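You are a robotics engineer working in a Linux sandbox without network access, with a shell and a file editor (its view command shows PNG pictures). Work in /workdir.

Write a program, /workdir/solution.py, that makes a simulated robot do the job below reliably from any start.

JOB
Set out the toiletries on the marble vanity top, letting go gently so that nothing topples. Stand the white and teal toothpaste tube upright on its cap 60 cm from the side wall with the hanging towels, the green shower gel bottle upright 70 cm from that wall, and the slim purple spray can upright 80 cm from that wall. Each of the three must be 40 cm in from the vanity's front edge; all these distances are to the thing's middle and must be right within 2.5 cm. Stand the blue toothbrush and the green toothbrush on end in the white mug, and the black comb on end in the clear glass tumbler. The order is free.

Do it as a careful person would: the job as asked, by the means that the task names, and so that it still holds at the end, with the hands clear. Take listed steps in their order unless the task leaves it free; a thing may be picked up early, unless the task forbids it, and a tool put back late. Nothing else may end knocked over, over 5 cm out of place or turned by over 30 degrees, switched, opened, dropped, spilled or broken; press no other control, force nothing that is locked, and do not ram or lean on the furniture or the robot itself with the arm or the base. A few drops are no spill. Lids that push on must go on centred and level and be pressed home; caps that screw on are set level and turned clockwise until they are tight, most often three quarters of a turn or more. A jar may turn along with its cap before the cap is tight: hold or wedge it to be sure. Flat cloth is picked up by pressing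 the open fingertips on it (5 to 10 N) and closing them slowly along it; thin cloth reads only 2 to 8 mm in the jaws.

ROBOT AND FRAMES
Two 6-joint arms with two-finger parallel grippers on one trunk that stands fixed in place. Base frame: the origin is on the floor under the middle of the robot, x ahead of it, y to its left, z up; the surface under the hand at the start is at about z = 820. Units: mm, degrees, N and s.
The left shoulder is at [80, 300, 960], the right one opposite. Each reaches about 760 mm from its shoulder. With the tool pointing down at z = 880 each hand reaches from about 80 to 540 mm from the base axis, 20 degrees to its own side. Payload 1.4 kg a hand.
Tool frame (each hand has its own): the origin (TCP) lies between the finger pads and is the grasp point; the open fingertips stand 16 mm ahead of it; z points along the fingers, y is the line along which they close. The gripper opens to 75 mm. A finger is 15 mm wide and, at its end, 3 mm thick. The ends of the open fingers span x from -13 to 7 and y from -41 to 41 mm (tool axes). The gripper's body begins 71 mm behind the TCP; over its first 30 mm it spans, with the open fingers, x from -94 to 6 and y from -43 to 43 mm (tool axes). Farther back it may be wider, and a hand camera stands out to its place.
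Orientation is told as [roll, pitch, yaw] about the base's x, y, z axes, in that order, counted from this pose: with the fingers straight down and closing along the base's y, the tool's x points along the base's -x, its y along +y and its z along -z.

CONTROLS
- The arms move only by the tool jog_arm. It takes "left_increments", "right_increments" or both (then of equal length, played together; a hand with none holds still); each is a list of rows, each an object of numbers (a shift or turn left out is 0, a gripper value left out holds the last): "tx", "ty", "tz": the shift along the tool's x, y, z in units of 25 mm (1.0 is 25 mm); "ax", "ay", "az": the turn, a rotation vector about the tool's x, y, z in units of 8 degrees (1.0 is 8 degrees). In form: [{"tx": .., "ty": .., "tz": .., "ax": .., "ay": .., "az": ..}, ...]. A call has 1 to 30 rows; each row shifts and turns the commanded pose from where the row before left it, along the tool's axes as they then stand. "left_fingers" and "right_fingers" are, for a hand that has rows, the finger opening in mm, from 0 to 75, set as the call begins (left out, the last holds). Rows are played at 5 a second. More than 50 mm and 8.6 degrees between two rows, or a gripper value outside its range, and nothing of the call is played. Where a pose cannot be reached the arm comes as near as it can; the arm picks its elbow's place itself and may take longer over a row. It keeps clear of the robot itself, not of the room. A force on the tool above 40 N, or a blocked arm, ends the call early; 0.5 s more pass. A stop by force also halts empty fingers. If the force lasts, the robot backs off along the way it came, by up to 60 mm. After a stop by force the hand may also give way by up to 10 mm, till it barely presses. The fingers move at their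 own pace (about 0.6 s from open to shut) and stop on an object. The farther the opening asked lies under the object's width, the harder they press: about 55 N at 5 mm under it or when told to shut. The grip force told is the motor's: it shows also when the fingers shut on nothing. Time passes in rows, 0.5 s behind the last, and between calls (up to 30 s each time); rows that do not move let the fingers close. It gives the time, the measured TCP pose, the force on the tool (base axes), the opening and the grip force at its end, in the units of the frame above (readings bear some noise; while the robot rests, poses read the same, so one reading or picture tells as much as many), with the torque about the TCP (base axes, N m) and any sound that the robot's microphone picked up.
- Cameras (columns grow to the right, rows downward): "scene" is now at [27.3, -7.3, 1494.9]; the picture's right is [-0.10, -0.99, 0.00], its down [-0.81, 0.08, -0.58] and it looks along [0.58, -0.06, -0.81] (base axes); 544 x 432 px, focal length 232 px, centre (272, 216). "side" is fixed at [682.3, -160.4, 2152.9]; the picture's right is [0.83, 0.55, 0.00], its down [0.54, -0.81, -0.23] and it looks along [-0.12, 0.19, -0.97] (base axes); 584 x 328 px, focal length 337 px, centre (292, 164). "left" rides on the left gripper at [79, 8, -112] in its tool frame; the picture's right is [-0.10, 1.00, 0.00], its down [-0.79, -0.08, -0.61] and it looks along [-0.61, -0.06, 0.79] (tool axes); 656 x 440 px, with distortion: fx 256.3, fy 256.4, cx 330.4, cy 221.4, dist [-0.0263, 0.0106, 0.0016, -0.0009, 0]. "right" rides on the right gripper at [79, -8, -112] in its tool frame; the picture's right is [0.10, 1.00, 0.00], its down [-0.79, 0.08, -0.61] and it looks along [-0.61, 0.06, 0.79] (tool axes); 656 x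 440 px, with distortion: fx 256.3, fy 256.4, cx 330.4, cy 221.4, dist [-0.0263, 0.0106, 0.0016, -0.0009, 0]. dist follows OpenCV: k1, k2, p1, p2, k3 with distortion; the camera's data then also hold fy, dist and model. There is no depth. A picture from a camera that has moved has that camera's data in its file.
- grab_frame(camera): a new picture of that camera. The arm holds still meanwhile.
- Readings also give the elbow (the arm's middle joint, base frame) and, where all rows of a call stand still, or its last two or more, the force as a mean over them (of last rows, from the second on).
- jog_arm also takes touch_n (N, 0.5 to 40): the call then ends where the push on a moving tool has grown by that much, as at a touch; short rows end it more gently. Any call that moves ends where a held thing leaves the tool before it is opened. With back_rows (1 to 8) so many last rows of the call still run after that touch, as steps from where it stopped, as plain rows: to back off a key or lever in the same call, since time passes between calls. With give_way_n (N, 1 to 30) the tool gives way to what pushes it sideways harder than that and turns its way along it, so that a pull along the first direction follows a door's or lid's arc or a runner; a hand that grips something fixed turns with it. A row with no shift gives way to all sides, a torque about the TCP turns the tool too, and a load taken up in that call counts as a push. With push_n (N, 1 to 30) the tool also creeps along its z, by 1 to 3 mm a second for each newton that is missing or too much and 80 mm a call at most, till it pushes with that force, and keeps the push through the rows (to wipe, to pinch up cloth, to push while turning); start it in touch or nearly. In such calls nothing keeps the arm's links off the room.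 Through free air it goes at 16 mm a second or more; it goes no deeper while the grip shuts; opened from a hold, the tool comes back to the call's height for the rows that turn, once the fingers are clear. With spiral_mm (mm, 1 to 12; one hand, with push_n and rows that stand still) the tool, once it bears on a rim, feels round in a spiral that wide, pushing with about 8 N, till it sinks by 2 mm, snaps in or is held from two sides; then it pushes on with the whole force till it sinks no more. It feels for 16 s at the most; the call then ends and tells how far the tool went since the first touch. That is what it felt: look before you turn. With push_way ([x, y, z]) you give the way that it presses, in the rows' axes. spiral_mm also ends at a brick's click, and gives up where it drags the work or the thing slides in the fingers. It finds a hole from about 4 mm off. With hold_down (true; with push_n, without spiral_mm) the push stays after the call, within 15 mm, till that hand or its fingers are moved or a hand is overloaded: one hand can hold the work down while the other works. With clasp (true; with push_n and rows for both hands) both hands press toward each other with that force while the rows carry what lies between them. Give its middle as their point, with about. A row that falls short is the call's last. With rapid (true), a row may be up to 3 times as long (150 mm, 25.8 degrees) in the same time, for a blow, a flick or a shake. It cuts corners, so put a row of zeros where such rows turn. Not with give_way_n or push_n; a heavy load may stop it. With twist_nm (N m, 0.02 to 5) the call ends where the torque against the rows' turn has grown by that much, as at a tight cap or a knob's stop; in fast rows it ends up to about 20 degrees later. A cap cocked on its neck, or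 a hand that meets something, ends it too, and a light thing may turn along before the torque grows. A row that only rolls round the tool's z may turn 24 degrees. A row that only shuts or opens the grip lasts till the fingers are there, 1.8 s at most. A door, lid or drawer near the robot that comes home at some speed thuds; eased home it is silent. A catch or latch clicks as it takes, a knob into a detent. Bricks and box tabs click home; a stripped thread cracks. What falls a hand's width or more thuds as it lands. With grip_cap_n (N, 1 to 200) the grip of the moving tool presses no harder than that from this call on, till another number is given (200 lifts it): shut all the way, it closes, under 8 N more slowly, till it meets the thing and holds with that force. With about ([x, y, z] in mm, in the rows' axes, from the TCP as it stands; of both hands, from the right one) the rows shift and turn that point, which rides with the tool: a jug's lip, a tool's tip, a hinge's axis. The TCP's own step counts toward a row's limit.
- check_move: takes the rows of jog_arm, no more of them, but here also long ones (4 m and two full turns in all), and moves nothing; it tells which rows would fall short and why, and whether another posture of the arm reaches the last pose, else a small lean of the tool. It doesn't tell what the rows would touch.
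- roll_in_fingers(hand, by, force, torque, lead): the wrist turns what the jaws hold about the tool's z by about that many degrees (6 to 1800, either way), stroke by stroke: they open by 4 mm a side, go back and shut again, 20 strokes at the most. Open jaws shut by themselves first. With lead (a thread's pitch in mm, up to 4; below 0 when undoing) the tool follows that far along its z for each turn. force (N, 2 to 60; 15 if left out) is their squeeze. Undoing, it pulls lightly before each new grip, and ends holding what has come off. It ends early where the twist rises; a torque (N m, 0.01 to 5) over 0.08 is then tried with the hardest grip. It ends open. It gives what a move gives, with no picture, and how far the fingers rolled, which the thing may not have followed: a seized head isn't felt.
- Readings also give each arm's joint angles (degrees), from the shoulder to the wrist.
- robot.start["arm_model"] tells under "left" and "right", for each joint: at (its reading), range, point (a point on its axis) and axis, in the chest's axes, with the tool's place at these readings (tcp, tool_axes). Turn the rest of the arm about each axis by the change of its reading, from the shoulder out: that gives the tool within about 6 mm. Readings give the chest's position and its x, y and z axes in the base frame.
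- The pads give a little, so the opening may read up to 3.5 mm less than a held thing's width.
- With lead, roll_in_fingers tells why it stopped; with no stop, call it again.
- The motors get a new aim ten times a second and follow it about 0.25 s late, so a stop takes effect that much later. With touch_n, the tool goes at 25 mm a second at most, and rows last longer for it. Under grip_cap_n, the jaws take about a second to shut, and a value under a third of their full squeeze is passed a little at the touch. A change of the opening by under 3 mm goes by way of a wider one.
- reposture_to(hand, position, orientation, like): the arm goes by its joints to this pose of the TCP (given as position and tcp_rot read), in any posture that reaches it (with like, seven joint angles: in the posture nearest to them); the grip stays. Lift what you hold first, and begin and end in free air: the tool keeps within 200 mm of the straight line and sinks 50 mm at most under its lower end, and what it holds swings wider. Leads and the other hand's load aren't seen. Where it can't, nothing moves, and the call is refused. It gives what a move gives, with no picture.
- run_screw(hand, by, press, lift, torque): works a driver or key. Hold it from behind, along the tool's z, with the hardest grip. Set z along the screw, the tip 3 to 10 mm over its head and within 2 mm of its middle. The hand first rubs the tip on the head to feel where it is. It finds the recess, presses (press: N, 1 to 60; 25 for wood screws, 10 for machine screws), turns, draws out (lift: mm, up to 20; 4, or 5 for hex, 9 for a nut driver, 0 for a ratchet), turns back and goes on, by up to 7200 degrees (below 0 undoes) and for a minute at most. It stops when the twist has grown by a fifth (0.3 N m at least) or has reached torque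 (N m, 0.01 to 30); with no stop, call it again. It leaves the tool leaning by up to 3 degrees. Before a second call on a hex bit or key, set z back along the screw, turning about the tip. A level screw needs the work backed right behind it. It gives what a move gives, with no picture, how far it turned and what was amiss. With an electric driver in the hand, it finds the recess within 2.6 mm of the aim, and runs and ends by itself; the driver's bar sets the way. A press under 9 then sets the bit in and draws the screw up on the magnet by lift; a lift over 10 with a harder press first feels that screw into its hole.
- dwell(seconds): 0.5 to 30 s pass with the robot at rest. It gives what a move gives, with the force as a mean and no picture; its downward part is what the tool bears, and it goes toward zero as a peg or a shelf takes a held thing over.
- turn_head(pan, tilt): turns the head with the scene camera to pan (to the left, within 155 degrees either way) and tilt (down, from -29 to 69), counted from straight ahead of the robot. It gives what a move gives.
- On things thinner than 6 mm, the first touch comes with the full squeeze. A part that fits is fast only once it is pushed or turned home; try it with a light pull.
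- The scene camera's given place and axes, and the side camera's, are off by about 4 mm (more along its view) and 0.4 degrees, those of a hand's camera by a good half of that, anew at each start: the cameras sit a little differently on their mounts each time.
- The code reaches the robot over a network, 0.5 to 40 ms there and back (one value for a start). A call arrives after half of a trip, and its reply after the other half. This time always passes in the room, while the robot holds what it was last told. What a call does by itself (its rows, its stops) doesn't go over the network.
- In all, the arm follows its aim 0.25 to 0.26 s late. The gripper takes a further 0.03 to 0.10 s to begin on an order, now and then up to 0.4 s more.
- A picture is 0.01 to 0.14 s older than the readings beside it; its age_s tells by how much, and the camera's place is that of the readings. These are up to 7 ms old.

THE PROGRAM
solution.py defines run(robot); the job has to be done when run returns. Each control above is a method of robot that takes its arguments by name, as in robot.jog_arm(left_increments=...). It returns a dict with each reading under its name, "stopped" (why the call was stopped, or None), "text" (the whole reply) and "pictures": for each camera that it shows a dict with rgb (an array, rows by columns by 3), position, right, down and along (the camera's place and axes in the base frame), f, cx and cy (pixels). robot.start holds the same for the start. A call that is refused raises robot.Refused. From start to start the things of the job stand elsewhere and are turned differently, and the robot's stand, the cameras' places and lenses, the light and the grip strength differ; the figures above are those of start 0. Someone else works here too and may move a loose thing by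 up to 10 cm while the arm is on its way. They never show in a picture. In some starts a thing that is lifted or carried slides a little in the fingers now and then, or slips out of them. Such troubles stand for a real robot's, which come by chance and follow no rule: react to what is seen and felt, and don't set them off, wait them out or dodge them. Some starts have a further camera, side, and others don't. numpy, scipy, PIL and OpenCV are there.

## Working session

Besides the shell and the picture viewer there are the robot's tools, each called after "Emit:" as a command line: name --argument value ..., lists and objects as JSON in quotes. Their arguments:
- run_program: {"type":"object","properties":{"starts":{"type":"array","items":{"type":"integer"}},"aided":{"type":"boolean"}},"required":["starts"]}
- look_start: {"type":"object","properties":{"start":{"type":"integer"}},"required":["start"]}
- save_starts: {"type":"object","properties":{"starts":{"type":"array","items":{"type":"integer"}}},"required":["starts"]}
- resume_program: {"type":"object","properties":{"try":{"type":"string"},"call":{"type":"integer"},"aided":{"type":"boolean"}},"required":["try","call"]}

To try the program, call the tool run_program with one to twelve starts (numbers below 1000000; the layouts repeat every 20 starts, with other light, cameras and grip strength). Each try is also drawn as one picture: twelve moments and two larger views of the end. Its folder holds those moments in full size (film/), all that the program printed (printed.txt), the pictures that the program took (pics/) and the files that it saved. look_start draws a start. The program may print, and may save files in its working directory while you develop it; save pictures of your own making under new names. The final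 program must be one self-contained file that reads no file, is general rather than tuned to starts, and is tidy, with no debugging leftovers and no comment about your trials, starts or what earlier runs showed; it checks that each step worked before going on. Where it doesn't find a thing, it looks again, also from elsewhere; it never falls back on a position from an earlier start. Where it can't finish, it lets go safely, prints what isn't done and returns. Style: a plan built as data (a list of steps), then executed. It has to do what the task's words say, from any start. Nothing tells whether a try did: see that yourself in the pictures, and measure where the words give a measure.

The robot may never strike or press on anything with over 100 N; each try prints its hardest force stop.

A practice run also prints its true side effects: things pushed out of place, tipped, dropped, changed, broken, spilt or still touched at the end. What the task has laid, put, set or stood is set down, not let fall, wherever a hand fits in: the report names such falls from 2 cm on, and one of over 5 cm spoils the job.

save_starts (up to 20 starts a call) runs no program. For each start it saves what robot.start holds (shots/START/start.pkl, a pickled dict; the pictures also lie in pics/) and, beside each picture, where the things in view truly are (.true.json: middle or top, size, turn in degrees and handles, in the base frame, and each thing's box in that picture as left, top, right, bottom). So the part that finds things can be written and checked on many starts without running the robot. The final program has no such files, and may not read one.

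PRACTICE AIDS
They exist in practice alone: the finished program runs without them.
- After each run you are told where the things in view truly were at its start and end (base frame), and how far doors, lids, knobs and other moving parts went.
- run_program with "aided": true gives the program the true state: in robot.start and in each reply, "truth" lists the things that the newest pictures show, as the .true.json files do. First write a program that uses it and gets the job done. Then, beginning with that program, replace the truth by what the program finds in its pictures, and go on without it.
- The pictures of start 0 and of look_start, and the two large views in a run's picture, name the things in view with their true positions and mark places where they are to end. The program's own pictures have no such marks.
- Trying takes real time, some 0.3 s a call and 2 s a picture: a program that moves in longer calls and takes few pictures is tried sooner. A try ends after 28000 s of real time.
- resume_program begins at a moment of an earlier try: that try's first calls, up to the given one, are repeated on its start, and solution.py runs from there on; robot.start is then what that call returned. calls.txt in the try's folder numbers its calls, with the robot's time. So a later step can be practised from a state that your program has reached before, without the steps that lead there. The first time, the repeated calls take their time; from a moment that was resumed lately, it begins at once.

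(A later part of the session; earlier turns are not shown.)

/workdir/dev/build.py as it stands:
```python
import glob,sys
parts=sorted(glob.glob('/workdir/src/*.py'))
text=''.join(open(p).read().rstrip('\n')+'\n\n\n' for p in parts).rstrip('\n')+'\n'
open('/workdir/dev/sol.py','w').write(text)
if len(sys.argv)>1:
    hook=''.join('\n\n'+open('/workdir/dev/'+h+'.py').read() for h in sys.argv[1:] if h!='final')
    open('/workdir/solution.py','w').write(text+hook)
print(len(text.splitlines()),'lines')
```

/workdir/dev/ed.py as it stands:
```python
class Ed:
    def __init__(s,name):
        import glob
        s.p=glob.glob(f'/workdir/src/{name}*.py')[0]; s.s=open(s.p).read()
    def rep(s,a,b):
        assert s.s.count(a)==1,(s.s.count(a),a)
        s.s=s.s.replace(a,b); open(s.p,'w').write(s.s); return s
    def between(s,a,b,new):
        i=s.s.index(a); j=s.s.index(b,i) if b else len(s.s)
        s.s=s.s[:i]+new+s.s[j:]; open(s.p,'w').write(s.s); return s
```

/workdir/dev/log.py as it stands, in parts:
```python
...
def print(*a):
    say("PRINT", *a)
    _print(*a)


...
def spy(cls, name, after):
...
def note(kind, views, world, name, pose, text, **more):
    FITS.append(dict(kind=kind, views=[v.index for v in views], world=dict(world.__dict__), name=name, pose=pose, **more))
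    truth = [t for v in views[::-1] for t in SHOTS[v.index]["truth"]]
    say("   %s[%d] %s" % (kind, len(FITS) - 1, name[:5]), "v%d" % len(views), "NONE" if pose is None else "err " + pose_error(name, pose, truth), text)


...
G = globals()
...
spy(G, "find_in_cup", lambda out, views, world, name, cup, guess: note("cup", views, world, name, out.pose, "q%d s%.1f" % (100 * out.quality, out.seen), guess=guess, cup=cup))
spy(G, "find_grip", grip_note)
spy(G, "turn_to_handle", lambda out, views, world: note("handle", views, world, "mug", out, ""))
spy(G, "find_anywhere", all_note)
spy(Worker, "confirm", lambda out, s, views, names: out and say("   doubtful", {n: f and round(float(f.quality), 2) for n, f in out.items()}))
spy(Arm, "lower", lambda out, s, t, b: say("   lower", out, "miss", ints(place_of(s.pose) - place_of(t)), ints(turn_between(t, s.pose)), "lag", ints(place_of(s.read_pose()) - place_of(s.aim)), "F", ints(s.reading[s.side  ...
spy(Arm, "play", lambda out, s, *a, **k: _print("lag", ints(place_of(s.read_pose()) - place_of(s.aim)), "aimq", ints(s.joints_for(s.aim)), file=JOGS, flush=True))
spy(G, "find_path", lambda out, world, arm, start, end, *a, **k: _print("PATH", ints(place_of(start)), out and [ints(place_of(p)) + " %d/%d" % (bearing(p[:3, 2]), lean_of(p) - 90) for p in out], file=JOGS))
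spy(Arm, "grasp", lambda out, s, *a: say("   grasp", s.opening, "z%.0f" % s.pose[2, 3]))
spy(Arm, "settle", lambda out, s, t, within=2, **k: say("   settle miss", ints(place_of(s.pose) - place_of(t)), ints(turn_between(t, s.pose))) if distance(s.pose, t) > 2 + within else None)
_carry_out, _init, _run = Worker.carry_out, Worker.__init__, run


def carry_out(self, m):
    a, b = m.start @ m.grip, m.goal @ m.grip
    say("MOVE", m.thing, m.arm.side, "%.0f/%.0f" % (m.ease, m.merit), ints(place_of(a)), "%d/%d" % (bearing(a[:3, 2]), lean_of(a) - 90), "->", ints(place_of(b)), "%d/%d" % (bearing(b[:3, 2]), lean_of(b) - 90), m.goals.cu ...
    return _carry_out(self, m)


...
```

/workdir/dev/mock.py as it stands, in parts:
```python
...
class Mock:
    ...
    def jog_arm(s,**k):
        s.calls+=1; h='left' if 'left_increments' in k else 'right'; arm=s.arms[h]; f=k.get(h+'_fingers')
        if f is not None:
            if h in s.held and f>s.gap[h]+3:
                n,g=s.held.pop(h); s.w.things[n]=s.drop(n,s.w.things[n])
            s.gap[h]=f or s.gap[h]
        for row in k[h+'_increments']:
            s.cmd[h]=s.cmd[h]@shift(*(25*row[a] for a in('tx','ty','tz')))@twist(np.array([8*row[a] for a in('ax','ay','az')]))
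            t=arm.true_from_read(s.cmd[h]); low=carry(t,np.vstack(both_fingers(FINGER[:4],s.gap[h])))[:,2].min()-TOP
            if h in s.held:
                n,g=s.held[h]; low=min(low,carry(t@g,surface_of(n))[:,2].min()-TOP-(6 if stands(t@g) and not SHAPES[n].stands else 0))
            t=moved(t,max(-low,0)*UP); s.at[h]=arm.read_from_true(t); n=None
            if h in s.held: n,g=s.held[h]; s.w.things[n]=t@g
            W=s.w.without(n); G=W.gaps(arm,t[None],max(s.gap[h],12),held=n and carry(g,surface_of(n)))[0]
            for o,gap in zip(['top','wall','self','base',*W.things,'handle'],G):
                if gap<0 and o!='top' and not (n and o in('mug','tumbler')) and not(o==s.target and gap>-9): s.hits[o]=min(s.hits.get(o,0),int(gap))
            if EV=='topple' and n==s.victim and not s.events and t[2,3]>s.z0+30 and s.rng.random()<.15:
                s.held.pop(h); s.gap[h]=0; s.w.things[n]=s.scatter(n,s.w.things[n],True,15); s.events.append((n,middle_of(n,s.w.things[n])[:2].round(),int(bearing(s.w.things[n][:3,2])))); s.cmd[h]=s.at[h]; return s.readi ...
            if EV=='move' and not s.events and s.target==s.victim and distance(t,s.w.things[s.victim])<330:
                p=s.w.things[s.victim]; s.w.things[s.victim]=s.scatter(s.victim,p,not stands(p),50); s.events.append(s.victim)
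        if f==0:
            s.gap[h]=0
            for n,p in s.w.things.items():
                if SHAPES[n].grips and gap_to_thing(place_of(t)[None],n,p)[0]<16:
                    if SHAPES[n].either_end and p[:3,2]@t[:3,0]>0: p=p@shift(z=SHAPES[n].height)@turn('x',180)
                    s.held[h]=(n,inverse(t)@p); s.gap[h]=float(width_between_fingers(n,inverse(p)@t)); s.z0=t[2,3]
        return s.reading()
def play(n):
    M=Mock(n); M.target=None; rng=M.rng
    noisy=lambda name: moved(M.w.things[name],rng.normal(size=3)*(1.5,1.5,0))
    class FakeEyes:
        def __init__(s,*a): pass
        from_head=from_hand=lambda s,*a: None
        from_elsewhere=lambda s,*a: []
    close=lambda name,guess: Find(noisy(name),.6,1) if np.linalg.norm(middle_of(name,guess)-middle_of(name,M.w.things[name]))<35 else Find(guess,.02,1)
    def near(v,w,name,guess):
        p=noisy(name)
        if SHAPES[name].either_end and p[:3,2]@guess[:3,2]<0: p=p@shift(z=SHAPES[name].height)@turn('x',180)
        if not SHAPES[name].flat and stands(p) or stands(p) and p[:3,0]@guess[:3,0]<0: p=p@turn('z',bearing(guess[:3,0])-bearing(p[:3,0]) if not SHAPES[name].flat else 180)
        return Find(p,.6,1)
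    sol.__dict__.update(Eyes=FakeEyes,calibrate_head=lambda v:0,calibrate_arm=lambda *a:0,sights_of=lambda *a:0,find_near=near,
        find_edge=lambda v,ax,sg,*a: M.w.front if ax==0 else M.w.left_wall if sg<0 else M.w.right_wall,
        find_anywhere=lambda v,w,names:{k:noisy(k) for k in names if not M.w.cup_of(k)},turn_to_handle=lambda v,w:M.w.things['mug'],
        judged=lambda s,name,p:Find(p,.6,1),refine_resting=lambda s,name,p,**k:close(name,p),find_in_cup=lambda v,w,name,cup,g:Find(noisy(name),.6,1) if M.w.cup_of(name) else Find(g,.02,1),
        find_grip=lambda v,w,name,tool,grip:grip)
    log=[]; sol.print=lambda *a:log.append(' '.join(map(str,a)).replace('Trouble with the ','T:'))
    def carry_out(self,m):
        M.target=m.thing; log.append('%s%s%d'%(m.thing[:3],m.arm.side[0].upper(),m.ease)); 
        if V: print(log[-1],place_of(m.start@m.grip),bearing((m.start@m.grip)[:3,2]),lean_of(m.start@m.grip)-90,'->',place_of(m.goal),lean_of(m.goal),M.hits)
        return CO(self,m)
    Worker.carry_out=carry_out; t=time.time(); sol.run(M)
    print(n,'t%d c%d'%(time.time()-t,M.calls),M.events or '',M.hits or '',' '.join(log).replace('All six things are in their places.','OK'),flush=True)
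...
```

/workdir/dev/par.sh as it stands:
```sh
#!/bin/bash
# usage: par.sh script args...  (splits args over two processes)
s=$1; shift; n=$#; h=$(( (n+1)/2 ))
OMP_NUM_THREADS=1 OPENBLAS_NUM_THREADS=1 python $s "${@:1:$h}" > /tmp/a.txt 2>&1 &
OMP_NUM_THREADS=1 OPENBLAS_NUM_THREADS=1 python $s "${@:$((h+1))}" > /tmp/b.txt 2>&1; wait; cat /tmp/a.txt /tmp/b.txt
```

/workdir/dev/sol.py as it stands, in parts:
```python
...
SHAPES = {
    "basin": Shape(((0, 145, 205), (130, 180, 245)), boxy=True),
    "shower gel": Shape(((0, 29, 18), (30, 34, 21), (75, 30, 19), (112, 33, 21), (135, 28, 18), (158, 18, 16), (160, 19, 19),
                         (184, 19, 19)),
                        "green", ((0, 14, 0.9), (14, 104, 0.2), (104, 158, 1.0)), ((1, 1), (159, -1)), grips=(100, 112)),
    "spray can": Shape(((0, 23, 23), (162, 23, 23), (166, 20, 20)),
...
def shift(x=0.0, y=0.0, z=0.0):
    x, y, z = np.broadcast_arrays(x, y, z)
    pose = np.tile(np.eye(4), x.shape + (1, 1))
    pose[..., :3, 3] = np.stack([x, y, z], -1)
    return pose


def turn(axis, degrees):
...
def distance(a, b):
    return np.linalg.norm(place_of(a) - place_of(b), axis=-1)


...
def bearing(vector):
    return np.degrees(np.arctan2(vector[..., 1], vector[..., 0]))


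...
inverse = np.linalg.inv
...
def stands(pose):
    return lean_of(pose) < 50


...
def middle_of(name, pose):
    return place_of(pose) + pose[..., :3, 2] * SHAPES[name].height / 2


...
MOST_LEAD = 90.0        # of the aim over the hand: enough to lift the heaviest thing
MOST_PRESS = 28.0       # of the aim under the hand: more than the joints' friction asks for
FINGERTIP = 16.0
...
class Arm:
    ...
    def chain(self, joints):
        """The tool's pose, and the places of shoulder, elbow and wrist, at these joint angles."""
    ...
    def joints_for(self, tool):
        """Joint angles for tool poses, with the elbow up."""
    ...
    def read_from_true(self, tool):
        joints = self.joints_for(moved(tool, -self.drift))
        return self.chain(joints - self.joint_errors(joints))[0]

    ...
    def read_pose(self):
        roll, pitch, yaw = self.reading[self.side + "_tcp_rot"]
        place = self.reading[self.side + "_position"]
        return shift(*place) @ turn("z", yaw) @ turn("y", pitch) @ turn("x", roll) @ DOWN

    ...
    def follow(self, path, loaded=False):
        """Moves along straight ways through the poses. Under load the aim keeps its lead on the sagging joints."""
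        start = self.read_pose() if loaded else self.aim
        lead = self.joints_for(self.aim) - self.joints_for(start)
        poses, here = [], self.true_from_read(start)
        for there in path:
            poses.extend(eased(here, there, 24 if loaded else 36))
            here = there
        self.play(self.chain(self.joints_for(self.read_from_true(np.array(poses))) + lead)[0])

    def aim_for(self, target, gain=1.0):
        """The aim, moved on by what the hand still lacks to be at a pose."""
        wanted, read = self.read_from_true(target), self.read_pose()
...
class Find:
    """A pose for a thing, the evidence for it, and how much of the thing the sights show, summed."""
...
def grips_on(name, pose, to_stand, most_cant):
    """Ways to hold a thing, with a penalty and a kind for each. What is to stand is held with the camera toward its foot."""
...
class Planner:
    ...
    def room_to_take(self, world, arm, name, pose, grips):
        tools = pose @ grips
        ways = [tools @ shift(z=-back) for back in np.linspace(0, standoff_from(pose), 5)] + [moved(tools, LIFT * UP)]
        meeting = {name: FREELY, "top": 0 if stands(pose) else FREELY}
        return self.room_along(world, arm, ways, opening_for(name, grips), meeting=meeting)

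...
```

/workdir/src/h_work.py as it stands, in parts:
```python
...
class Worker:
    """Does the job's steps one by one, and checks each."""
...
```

```bash
cd /workdir; cat src/f_fit.py
```

```text
# ---------------------------------------------------------------- fitting shapes to pictures

LEAST_QUALITY = 0.11    # below this a find is not believed


@cache
def stations_of(name):
    """Heights along a thing, with its section, the section's slope and the share of colour there."""
    shape = SHAPES[name]
    count = int(np.clip(shape.height / 9, 6, 20))
    heights = (np.arange(count) + 0.5) * shape.height / count
    slope = np.subtract(shape.section(heights + 4), shape.section(heights - 4)) / 8
    paint = sum((share * (heights > low) * (heights <= high) for low, high, share in shape.paint), np.zeros(count))
    return [np.float32(values) for values in (heights, shape.section(heights), slope, paint)]


@cache
def rings_of(name):
    """Points on a thing's end faces and circles: place, tangent, end (-1, 1, or 0 if always seen), length."""
    shape = SHAPES[name]
    rings = [(0.0, *shape.section(0), -1), (shape.height, *shape.section(shape.height), 1)]
    rings = [ring for ring in rings if ring[0] not in dict(shape.rings)] + [(z, r, r, 0) for z, r in shape.rings]
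    parts = []
    for z, a, b, end in rings:
        angle = np.linspace(0, 2 * np.pi, int(np.clip(max(a, b) / 8, 1, 12)) * 4 + 1) + np.pi / 4 * (a < 10)
        power = 0.5 if shape.boxy else 1
        x, y = (size * np.sign(wave) * np.abs(wave)**power for size, wave in ((a, np.cos(angle)), (b, np.sin(angle))))
        corners = np.stack([x, y, np.full_like(x, z)], -1)
        chord = np.diff(corners, axis=0)
        length = np.linalg.norm(chord, axis=1)
        parts.append(((corners[1:] + corners[:-1]) / 2 * (1.01, 1.01, 1), chord / length[:, None], np.full(len(chord), end), length))
    return [np.float32(np.concatenate(column).T) for column in zip(*parts)]


class Sight:
    """A view, with what is in front of the thing sought blanked out."""

    def __init__(self, view, things):
        self.view = view
        self.limit = np.where(view.free > 0.5, np.float32(1e4), np.float32(0))
        for name, pose in things.items():
            if name not in ("basin", "tumbler"):
                skin = carry(pose, surface_of(name))
                self.hide(skin, view.project(middle_of(name, pose))[1] + SHAPES[name].half.max())
                if SHAPES[name].floor:
                    self.hide(skin, view.project(skin)[1].min(), but=skin[-8:])

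    def hide(self, corners, depth, but=None):
        """Blanks what lies deeper than depth within a body's outline, but not within another's."""
        clear, shut = np.ones((2, *self.limit.shape), np.uint8)
        self.view.blank(clear, corners, 1)
        if but is not None:
            self.view.blank(shut, but, 0)
        np.minimum(self.limit, np.float32(depth), out=self.limit, where=(clear == 0) & (shut == 1))

    def ignore(self, line, width):
        """Blanks a band of so many mm round a line whose edges belong to something else."""
        pixels, depth = self.view.project(line)
        if depth.min() > 25:
            thickness = int(width * self.view.focal[0] / depth.mean()) + 2
            cv2.polylines(self.limit, [(16 * pixels).round().astype(np.int32)], False, 0, thickness, shift=4)

    def takes_in(self, name, poses):
        """Which of a thing's poses lie in the picture at least in part."""
        pixels, depth = self.view.project(middle_of(name, poses))
        size = (SHAPES[name].height / 2 + SHAPES[name].half.max()) * self.view.focal / np.maximum(depth, 1)[:, None]
        return (depth > 25) & (np.abs(pixels - self.view.centre) < self.view.centre + size).all(1)

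    def shows(self, pixels, depth):
        return (depth > 25) & (depth < self.view.sample(self.limit, pixels, cv2.INTER_NEAREST))

    def tinted(self, colour, points):
        """Above 0 where a point shows near a patch of the colour, below 0 where it shows elsewhere."""
        pixels, depth = self.view.project(points)
        return self.shows(pixels, depth) * (self.view.sample(widened(self.view.tint(colour), 4), pixels) - 0.15)

    def evidence(self, name, poses, slack=0):
        """For each pose: how well the picture bears the thing out (1 at best), and the share of it in view."""
        view, shape = self.view, SHAPES[name]
        heights, half, slope, paint = stations_of(name)
        project = view.projector(poses)
        eye = np.einsum("nji,nj->ni", poses[:, :3, :3], place_of(view.pose) - place_of(poses)).astype(np.float32)
        toward_x, toward_y = eye[:, :1] / half[0], eye[:, 1:2] / half[1]
        spread = np.arccos(np.minimum(1 / (np.hypot(toward_x, toward_y) + 1e-6), 1))
        angle = np.arctan2(toward_y, toward_x) + spread * np.float32([-1, 1, -0.5, 0, 0.5])[:, None, None]
        cos, sin = np.cos(angle), np.sin(angle)
        skin, skin_depth = project(cos * half[0], sin * half[1], heights)
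        skin_seen = self.shows(skin, skin_depth)
        ahead = project(cos[:2] * (half[0] + slope[0]), sin[:2] * (half[1] + slope[1]), heights + 1)[0]

        ring, tangent, end, length = rings_of(name)
        to_eye = eye.T[..., None] - ring[:, None]
        on_outline = (end == 0) | ((to_eye[2] * end > 0) != (to_eye[0] * tangent[1] > to_eye[1] * tangent[0]))
        rim, rim_depth = project(*ring)
        spacing, rim_weight = shape.height / len(heights), on_outline * length
        side_weight, rim_seen = skin_seen[:2] * spacing, rim_weight * self.shows(rim, rim_depth)
        whole = 2 * shape.height + rim_weight.sum(1)
        score = 2 * ((side_weight * view.edge_along(skin[:2], ahead, slack)).sum((0, 2))
                     + (rim_seen * view.edge_along(rim, project(*(ring + tangent))[0], slack)).sum(1)) / whole
        share = (side_weight.sum((0, 2)) + rim_seen.sum(1)) / whole
        if not shape.colour:
            return score, share

        across = skin[:2] - skin[1::-1]
        beside = skin[:2] + across * (0.1 + (2.5 + slack) / (np.hypot(across[..., :1], across[..., 1:]) + 0.5))
        tint, paint, seen = view.tint(shape.colour), paint / paint.sum(), skin_seen[2:]
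        within = (seen * view.sample(tint, skin[2:])).mean(0)
        without = (seen[::2] * view.sample(tint, beside)).max(0)
        match = (1.4 * within - 0.8 * without - 0.4 * seen.mean(0)) @ paint - within @ ((paint == 0) * min(paint.max() / 2, 0.07))
        for height, way in shape.borders:
            half_width, half_depth = shape.section(height)
            at = np.abs(heights - height).argmin()
            x, y = cos[3, :, at, None] * np.float32(half_width), sin[3, :, at, None] * np.float32(half_depth)
            steps = np.float32([2, 5, 9, 14]) * way
            inner, depth = project(x, y, height + steps)
            outer = view.sample(tint, project(x, y, height - steps)[0])
            if height in (0, shape.height):
                outer = np.minimum(outer, view.sample(tint, project(-x, -y, height - steps)[0]))
            shown = self.shows(inner, depth).all(1) & self.shows(*project(x, y, height - steps)).all(1)
            match += shown * (np.maximum.accumulate(view.sample(tint, inner), 1) - outer - 0.25).mean(1) * 0.6 / len(shape.borders)
        if shape.bristles:
            tuft = heights > shape.bristles
            match += 0.5 * (seen[..., tuft] * (view.sample(view.speckle(), skin[2:, :, tuft]) - 0.3)).mean((0, 2))
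        return (score + match) / 2, share


def evidence(sights, name, poses, slack=0.0):
    """The evidence and the share in view, summed over sights; slack is in mm."""
    total = np.zeros((2, len(poses)))
    for sight in sights:
        inside = sight.takes_in(name, poses).nonzero()[0]
        for part in (inside[first:first + 1500] for first in range(0, len(inside), 1500)):
            away = np.median(distance(sight.view.pose, poses[inside]))
            pixels = min((0, 2, 4, 8), key=lambda size: abs(size - slack * sight.view.focal[0] / away))
            total[:, part] += sight.evidence(name, poses[part], pixels)
    return total


def climb(merit_of, spread, rounds=6, count=120):
    """The parameters near zero with the greatest merit, found by ever closer random trials."""
    dice = np.random.default_rng(0)
    best, spread = np.zeros(len(spread)), np.array(spread, float)
    for _ in range(rounds):
        trials = best + spread * np.vstack([0 * best, dice.normal(size=(count, len(best)))])
        order = np.argsort(-merit_of(trials))
        best = trials[order[0]]
        spread = 0.35 * spread + 0.6 * trials[order[:count // 10]].std(0)
    return best


@dataclass
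class Find:
    """A pose for a thing, the evidence for it, and how much of the thing the sights show, summed."""
    pose: np.ndarray
    score: float
    seen: float

    @property
    def quality(self):
        return self.score / (self.seen + 0.15)


def judged(sights, name, pose, slack=2.0):
    return Find(pose, *evidence(sights, name, pose[None], slack)[:, 0])


def mark_of(name):
    """The height on a thing at which its colour is surest."""
    low, high, _ = max(SHAPES[name].paint, key=lambda band: band[2], default=(0, 0, 0))
    return (low + high) / 2


def lying(name):
    """The pose of a thing that lies on its side along x, with its mark over the origin."""
    shape = SHAPES[name]
    balance = 0.42 * shape.height
    props = [(low + (high - low) * (balance - a) / (b - a), (low - high) / (b - a))
             for (a, _, low), (b, _, high) in itertools.combinations(shape.profile, 2) if a < balance < b]
    above, slope = max(props)
    pose = shift(z=TOP + above) @ turn("y", 90 + np.degrees(slope)) @ turn("z", 90) @ shift(z=-balance)
    return moved(pose, (balance - mark_of(name), 0, 0))


def rested(name, pose):
    """The nearest pose in which a thing rests on the top."""
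    if stands(pose) and SHAPES[name].stands:
        return shift(*place_of(pose)[:2], TOP) @ turn("z", bearing(pose[:3, 0]))
    return shift(*carry(pose, mark_of(name) * UP[None])[0, :2]) @ turn("z", bearing(pose[:3, 2])) @ lying(name)


def ways_to_rest(name):
    """Poses in which a thing can rest on the top with its mark over the origin."""
    shape, ways = SHAPES[name], []
    if shape.stands:
        ways.append(shift(z=TOP) @ turn("z", np.arange(0, 180, 22.5) if shape.flat and name != "basin" else [0]))
    if shape.grips:
        ways.append(turn("z", np.arange(0, 180 if shape.either_end else 360, 9.0)) @ lying(name))
    return ways


def refine_resting(sights, name, pose, reach=8.0, trust=0.0):
    """Slides and turns a thing on the top until it fits best; with trust, it strays only for good evidence."""
    turning = 3 * (SHAPES[name].flat and name != "basin") if stands(pose) else 1
    pivot, change = carry(pose, mark_of(name) * UP[None])[0], np.zeros(3)

    def varied(changes):
        return shift(*(pivot + changes * (1, 1, 0)).T) @ turn("z", changes[:, 2]) @ moved(pose, -pivot)

    def merit(changes, slack):
        return evidence(sights, name, varied(changes), slack)[0] - trust * np.log1p((changes / 6)**2).sum(1)

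    for slack in (reach / 2, reach / 4):
        change += climb(lambda steps: merit(change + steps, slack), np.array([1.5, 1.5, turning]) * slack, rounds=4, count=70)
    return judged(sights, name, varied(change[None])[0])


def search_top(sights, name, low, high, keep=3):
    """The best distinct poses for a thing resting on the top between two corners, the best first."""
    colour, spacing = SHAPES[name].colour, 20 if name == "basin" else 8 if SHAPES[name].colour else 12
    x, y = grid(np.arange(low[0], high[0], spacing), np.arange(low[1], high[1], spacing))
    trials = []
    for ways in ways_to_rest(name):
        likely = np.arange(len(x))
        if colour:
            marks = np.stack([x, y, np.full_like(x, carry(ways[0], mark_of(name) * UP[None])[0, 2])], -1)
            votes = sum(sight.tinted(colour, marks) for sight in sights)
            likely = np.argsort(-votes)[:min((votes > 0.2).sum(), 160)]
        trials.append((shift(x[likely], y[likely])[:, None] @ ways).reshape(-1, 4, 4))
    trials = np.concatenate(trials)
    if not len(trials):
        return []
    score = evidence(sights, name, trials, 0.6 * spacing)[0]
    ends = carry(trials, np.outer((0, SHAPES[name].height), UP))
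    finds = []
    while len(finds) < keep and score.max() > 0:
        best = score.argmax()
        finds.append(refine_resting(sights, name, trials[best], spacing))
        score[np.linalg.norm(ends - ends[best], axis=-1).max(1) < 45] = 0
    return sorted(finds, key=lambda find: -find.score)


def sights_of(views, world, name):
    return [Sight(view, world.without(name).things) for view in views]


def overlap(name, pose, other, at):
    """Whether two things would take up the same room."""
    def within(name, pose, other, at):
        return gap_to_thing(carry(pose, np.outer(np.linspace(0.2, 0.8, 7) * SHAPES[name].height, UP)), other, at).mean() < 4
    return within(name, pose, other, at) or within(other, at, name, pose)


def free_finds(finds, world, name):
    """The finds that are good enough, and where no other thing is known to be."""
    return [find for find in finds if find.quality > LEAST_QUALITY
            and not any(overlap(name, find.pose, other, at) for other, at in world.without(name).things.items())]


def best_together(choices):
    """One find or none for each thing, so that no two overlap and the scores add up to the most."""
    if not choices:
        return 0.0, {}
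    name, *others = choices
    options = []
    for find in choices[name]:
        left = {other: [rival for rival in choices[other] if not overlap(name, find.pose, other, rival.pose)] for other in others}
        score, chosen = best_together(left)
        options.append((score + find.score, {name: find.pose, **chosen}))
        if all(not choices[other] or left[other] and left[other][0] is choices[other][0] for other in others):
            break
    else:
        options.append(best_together({other: choices[other] for other in others}))
    return max(options, key=lambda option: option[0])


def find_anywhere(views, world, names):
    """Searches the whole top for the named things; gives the poses of those that are found."""
    known, so_far, choices = world.without(*names), world.without(*names), {}
    for name in names:
        finds = search_top(sights_of(views, so_far, name), name, *world.corners)
        choices[name] = free_finds(finds, known, name)
        for find in free_finds(finds, so_far, name)[:1]:
            so_far = so_far.with_thing(name, find.pose)
    return best_together(choices)[1]


def find_near(views, world, name, guess):
    """Seeks a thing where it should be and as far round as it may have been moved; None if it does not show."""
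    world = world.without(*world.contents(name))
    sights, middle = sights_of(views, world, name), middle_of(name, guess)[:2]
    unmoved = refine_resting(sights, name, rested(name, guess), trust=0.03)
    low, high = world.corners
    finds = search_top(sights, name, np.maximum(middle - 170, low), np.minimum(middle + 170, high), keep=2)
    finds = [find for find in finds if find.score > 1.2 * unmoved.score + 0.05 and find.quality > 1.2 * unmoved.quality] + [unmoved]
    return next(iter(free_finds(finds, world, name)), None)


def centred_on(view, world, cup):
    """The view, with its camera shifted a little so that a cup shows just where it is thought to be."""
    pose, sights = world.things[cup], sights_of([view], world.without(*world.contents(cup)), cup)
    toward = middle_of(cup, pose) - place_of(view.pose)
    across = leaning_along(toward)[:3, :2].T

    def merit(shifts):
        return evidence(sights, cup, shift(*(shifts @ across).T) @ pose, 2.0)[0] - 0.02 * np.log1p((shifts / 5)**2).sum(1)

    trials = np.stack(grid(*[np.arange(-12, 12.1, 1.5)] * 2), -1)
    centred = copy(view)
    centred.pose = moved(view.pose, -trials[merit(trials).argmax()] @ across)
    return centred


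def turn_to_handle(views, world):
    """The mug's pose, with x toward its handle; where no handle shows, it is taken to be hidden."""
    poses = world.things["mug"] @ turn("z", np.arange(0, 360, 5))
    sights = [Sight(centred_on(view, world, "mug"), world.things) for view in views]
    score, seen = evidence(sights, "handle", handle_of(poses), 2.0)
    return poses[(score - 0.08 * seen).argmax()]


def find_in_cup(views, world, name, cup, guess):
    """The pose of a thing that stands on a cup's floor and leans on its rim."""
    shape, sights = SHAPES[cup], sights_of([centred_on(view, world, cup) for view in views], world, name)
    floor, half_width = place_of(world.things[cup]) + shape.floor * UP, SHAPES[name].section(2)[0]
    at_floor, at_rim = (np.sqrt((shape.section(z)[0] - 4)**2 - half_width**2) - 2 for z in (shape.floor, shape.height))
    for sight in sights:
        sight.ignore(place_of(world.things[cup] @ turn("z", np.arange(0, 361, 15)) @ shift(shape.half[0] - 2, 0, shape.height)), 4)
        for other, pose in world.without(name).things.items():
            if not SHAPES[other].stands:
                sight.ignore(carry(pose, np.outer((0, SHAPES[other].height), UP)), 1.4 * SHAPES[other].half[0])

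    def leaning(values):
        foot_x, foot_y, toward, inward = values.T
        rim = (at_rim - inward[:, None]) * turn("z", toward)[:, :3, 0] + (shape.height - shape.floor) * UP
        foot = shift(foot_x, foot_y)
        return moved(foot @ leaning_along(rim - place_of(foot)) @ turn("z", toward + 90), floor)

    def merit(values, slack):
        poses = leaning(values)
        unlike = np.linalg.norm(poses[:, :3, 2] - guess[:3, 2], axis=1)
        astray = np.maximum(np.hypot(values[:, 0], values[:, 1]) - at_floor, 0) + values[:, 3]**2 / 25
        return evidence(sights, name, poses, slack)[0] - 0.1 * unlike - 0.05 * astray

    trials = np.stack(grid(np.arange(-28, 29, 7), np.arange(-28, 29, 7), np.arange(0, 360, 7.5), [1]), -1)
    trials = trials[np.argsort(-merit(trials, 4.0))]
    starts = trials[np.sort(np.unique(trials[:, 2] // 30, return_index=True)[1])[:5]]
    bests = np.array([start + climb(lambda steps: merit(start + steps, 2.0), (4, 4, 4, 2), 4, 70) for start in starts])
    return judged(sights, name, leaning(bests)[merit(bests, 2.0).argmax()])


def find_grip(views, world, name, tool, grip):
    """The grip that the pictures show: a held thing may have slid along itself, or swung between the fingers."""
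    sights = sights_of(views, world, name)
    likely = np.array([8.0, 4.0, 4.0, 1.5, 1.0])

    def held(changes):
        slide, swing, deeper, aside, roll = changes.T
        return shift(0, aside, deeper) @ turn("y", swing) @ turn("z", roll) @ inverse(grip) @ shift(z=slide)

    def merit(changes, slack):
        return evidence(sights, name, tool @ held(changes), slack)[0] - 0.05 * np.log1p((changes / likely)**2).sum(1)

    trials = np.stack(grid(np.arange(-54, 37, 6), np.arange(-35, 36, 5), (-8, 0, 8), [0], [0]), -1)
    change = trials[merit(trials, 4.0).argmax()]
    for slack in (3.0, 1.5):
        change = change + climb(lambda steps: merit(change + steps, slack), likely * slack / 5)
    return inverse(held(change[None])[0])
```

```bash
cd /workdir/dev; python - <<'E'
from ed import Ed
Ed('b_').rep('''        self.play(self.chain(self.joints_for(self.read_from_true(np.array(poses))) + lead)[0])
''','''        self.play(self.chain(self.joints_for(self.read_from_true(np.array(poses))) + lead)[0])
        if not loaded and distance(self.aim, self.read_pose()) > MOST_LAG:     # after a halt the aim is not known for sure
            self.aim = self.read_pose()
''').rep('''MOST_PRESS = 28.0 ''','''MOST_LAG = 18.0         # of an empty hand behind its aim
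MOST_PRESS = 28.0 ''')
s=open('mock.py').read()
s=s.replace("p=p@shift(z=SHAPES[n].height)@turn('x',180)","p=p@shift(z=SHAPES[n].height)@turn('y',180)").replace("p=p@shift(z=SHAPES[name].height)@turn('x',180)","p=p@shift(z=SHAPES[name].height)@turn('y',180)")
s=s.replace("""    close=lambda name,guess: Find(noisy(name),.6,1) if""","""    close=lambda name,guess: near(0,0,name,guess) if""")
open('mock.py','w').write(s)
s=open('log.py').read()
s=s.replace('''spy(G, "find_grip", grip_note)''','''spy(G, "find_grip", grip_note)
_check_unmoved, _refine = Worker.check_unmoved, refine_resting


def check_unmoved(self, arm, name, tool):
    def refine(sights, name, pose, **k):
        out = _refine(sights, name, pose, **k)
        note("last", [s.view for s in sights], self.world, name, out.pose, "q%d s%.1f lat%.0f" % (100 * out.quality, out.seen, (inverse(tool) @ out.pose @ inverse(pose) @ tool)[1, 3]), guess=pose)
        return out
    G["refine_resting"] = refine
    try:
        return _check_unmoved(self, arm, name, tool)
    finally:
        G["refine_resting"] = _refine


Worker.check_unmoved = check_unmoved''')
open('log.py','w').write(s)
E
python build.py truthlib log; time ./par.sh mock.py $(seq 0 19)
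```

```text
1860 lines
0 t28 c288   tooL23 shoL23 sprL19 comR19 greL18 bluL12 bluL17 OK
1 t29 c256   shoL23 tooL17 sprL19 comR18 greL19 bluL15 OK
2 t26 c253   sprL18 shoL14 tooL20 comR12 greL18 bluL16 OK
3 t25 c255   tooL17 shoL23 sprL23 comR19 greL20 bluL18 OK
4 t39 c290   tooL19 shoL23 sprL23 comR18 greL17 bluL16 bluL18 OK
5 t29 c254   sprL23 tooL18 shoL14 comR12 greL17 bluL16 OK
6 t32 c252   sprL22 tooL17 shoL23 comL12 greL17 bluL19 OK
7 t24 c252   sprL23 shoL23 tooL12 comL16 greL16 bluL12 OK
8 t24 c251   sprL23 tooL13 shoL23 comL8 greL20 bluL20 OK
9 t30 c254   tooL15 sprL23 shoL23 comR18 greL20 bluL12 OK
10 t32 c253   tooL15 sprL23 shoL23 comR16 greL16 bluL9 OK
11 t29 c283   sprL23 tooL15 shoL17 tooL15 comR19 greL20 bluL10 OK
12 t30 c253   shoL11 tooL20 sprL23 comR19 greL20 bluL8 OK
13 t43 c288   sprL23 tooL18 shoL23 comR21 comR14 greL19 bluL16 OK
14 t40 c324   shoL23 tooL17 sprL23 comR22 comR15 greL12 bluL19 bluL16 OK
15 t36 c286   shoL21 tooL15 sprL23 comR19 greL18 bluL23 bluL18 OK
16 t25 c250   sprL18 tooL18 shoL23 comL17 greL17 bluL19 OK
17 t32 c254   shoL17 tooL21 sprL23 comR16 greL20 bluR15 OK
18 t29 c254   tooL15 shoL23 sprL23 comR19 greL20 bluL19 OK
19 t24 c253   tooL16 shoL20 sprL23 comR18 bluL17 greL20 OK
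real	5m27.985s
user	9m58.980s
sys	0m7.429s
```

```bash
cd /workdir/dev; time EV=move ./par.sh mock.py $(seq 20 39)
```

```text
20 t24 c256 ['blue toothbrush']  tooL23 shoL23 sprL19 comR19 greL18 bluL8 T:blue toothbrush: the blue toothbrush is no longer as it was seen. bluL16 OK
21 t31 c257 ['spray can']  shoL23 tooL17 sprL23 T:spray can: the spray can is no longer as it was seen. sprL23 comR18 greL20 bluL15 OK
22 t28 c257 ['green toothbrush']  sprL18 shoL18 tooL20 comR11 greL18 T:green toothbrush: the green toothbrush is no longer as it was seen. bluL17 greL19 OK
23 t34 c257 ['toothpaste tube']  tooL17 T:toothpaste tube: the toothpaste tube is no longer as it was seen. tooL15 shoL23 sprL22 comR19 greL20 bluL18 OK
24 t37 c293 ['shower gel']  tooL19 shoL23 T:shower gel: the shower gel is no longer as it was seen. sprL23 shoL18 comR18 greL17 bluL18 bluL18 OK
25 t26 c207 ['comb']  sprL23 tooL18 shoL18 comR14 T:comb: the comb is no longer as it was seen. greL18 bluL15 Not done: comb.
26 t31 c290 ['blue toothbrush']  sprL22 tooL17 shoL22 comL10 greL16 bluL19 T:blue toothbrush: the blue toothbrush is no longer as it was seen. bluL2 bluL15 OK
27 t33 c291 ['toothpaste tube']  sprL23 shoL23 tooL12 T:toothpaste tube: the toothpaste tube is no longer as it was seen. tooL10 comR22 comR14 greL16 bluL13 OK
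28 t29 c253 ['comb']  sprL23 tooL17 shoL23 comR18 greL20 bluL20 OK
29 t34 c254 ['blue toothbrush']  tooL15 sprL23 shoL23 comR18 greL20 bluL8 T:blue toothbrush: the blue toothbrush is no longer as it was seen. bluL20 OK
30 t36 c255 ['toothpaste tube']  tooL15 T:toothpaste tube: the toothpaste tube is no longer as it was seen. sprL17 tooL20 shoL23 comR18 greL16 bluL7 OK
31 t30 c287 ['comb']  sprL23 tooL15 shoL19 tooL15 comR19 T:comb: the comb is no longer as it was seen. comR19 greL20 bluL9 OK
32 t34 c256 ['blue toothbrush'] {'green toothbrush': -1} tooL20 sprL23 shoL23 comR19 greL20 bluL11 T:blue toothbrush: the blue toothbrush is no longer as it was seen. bluL14 OK
33 t43 c326 ['blue toothbrush']  sprL23 tooL18 shoL23 comR21 comR14 greL19 bluL19 T:blue toothbrush: the blue toothbrush is no longer as it was seen. bluL22 bluL17 OK
34 t40 c292 ['toothpaste tube']  shoL23 tooL17 T:toothpaste tube: the toothpaste tube is no longer as it was seen. tooL7 sprL23 comR22 comR15 greL11 bluL14 OK
35 t29 c294 ['toothpaste tube']  sprL23 shoL21 tooL15 T:toothpaste tube: the toothpaste tube is no longer as it was seen. tooL11 comR19 greL18 bluL23 bluR14 OK
36 t25 c253 ['shower gel']  sprL18 tooL17 shoL23 T:shower gel: the shower gel is no longer as it was seen. shoL8 comL17 greL17 bluL19 OK
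37 t36 c257 ['toothpaste tube']  shoL17 tooL21 T:toothpaste tube: the toothpaste tube is no longer as it was seen. sprL23 tooL22 comR16 greL20 bluR13 OK
38 t29 c253 ['spray can']  tooL15 shoL23 sprL23 comR19 greL20 bluL19 OK
39 t30 c257 ['blue toothbrush']  tooL14 shoL23 sprL22 comR18 bluL17 T:blue toothbrush: the blue toothbrush is no longer as it was seen. bluL15 greL20 OK
real	5m39.809s
user	10m34.856s
sys	0m8.115s
```

```bash
cd /workdir/dev; cat > t_tmp.py <<'E'
import os,sys
os.environ['EV']='move'
sys.argv=['x']
exec(open('mock.py').read())
keep={}
_wt=Worker.work_through
def wt(self,steps):
    keep['w']=self; return _wt(self,steps)
Worker.work_through=wt
play(25)
W=keep['w']; w=W.world
pickle.dump(dict(w.__dict__),open('/tmp/w25.pkl','wb'))
for n,p in w.things.items(): print(n,middle_of(n,p),bearing(p[:3,2]) if not stands(p) else '',)
print(w.front,w.left_wall)
P=W.planners[1]
for arm in W.arms:
  for f in (np.eye(4),shift(z=175)@turn('y',180)):
    st=w.things['comb']@f
    for up in (True,False):
        g,pen,k=grips_on('comb',st,up,24)
        r=P.room_to_take(w,arm,'comb',st,g)
        print(arm.side,up,r.max(),len(g))
E
python t_tmp.py
```

```text
25 t25 c207 ['comb']  sprL23 tooL18 shoL18 comR14 T:comb: the comb is no longer as it was seen. greL18 bluL15 Not done: comb.
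basin [ 780.5 -141.   885. ] 
shower gel [746.8 299.7 912. ] 
spray can [748.8 199.8 903. ] 
toothpaste tube [750.1 398.9 902.5] 
mug [470.8  41.3 867.5] 
tumbler [ 524.2 -144.6  866. ] 
nail brush [651.2 629.4 837. ] 
comb [ 488.3 -202.6  822. ] -23.22880306449592
green toothbrush [464.8  17.7 916.5] 
blue toothbrush [465.1  14.1 914.1] 
350.0 1000.0
left True -15.0 7
left False -15.0 56
left True -15.0 7
left False -15.0 56
right True -15.0 7
right False -5.034026838637146 56
right True -29.41146883169671 7
right False -5.034026838637146 56
```

```bash
cd /workdir/dev; python - <<'E'
from ed import Ed
Ed('g_').rep("np.array([0.25, 0.35, 0.45, 0.55]) * shape.height","np.linspace(0.1, 0.9, 7) * shape.height").rep("0.08 * np.abs(height - 0.45 * shape.height)","0.002 * (height - 0.45 * shape.height)**2")
E
python build.py truthlib log; python t_tmp.py | grep -v '\['
```

```text
1860 lines
350.0 1000.0
left True -15.0 7
left False -15.0 98
left True -15.0 7
left False -15.0 98
right True -15.0 7
right False -6.540323297503846 98
right True -29.41146883169671 7
right False -6.54032329750396 98
```

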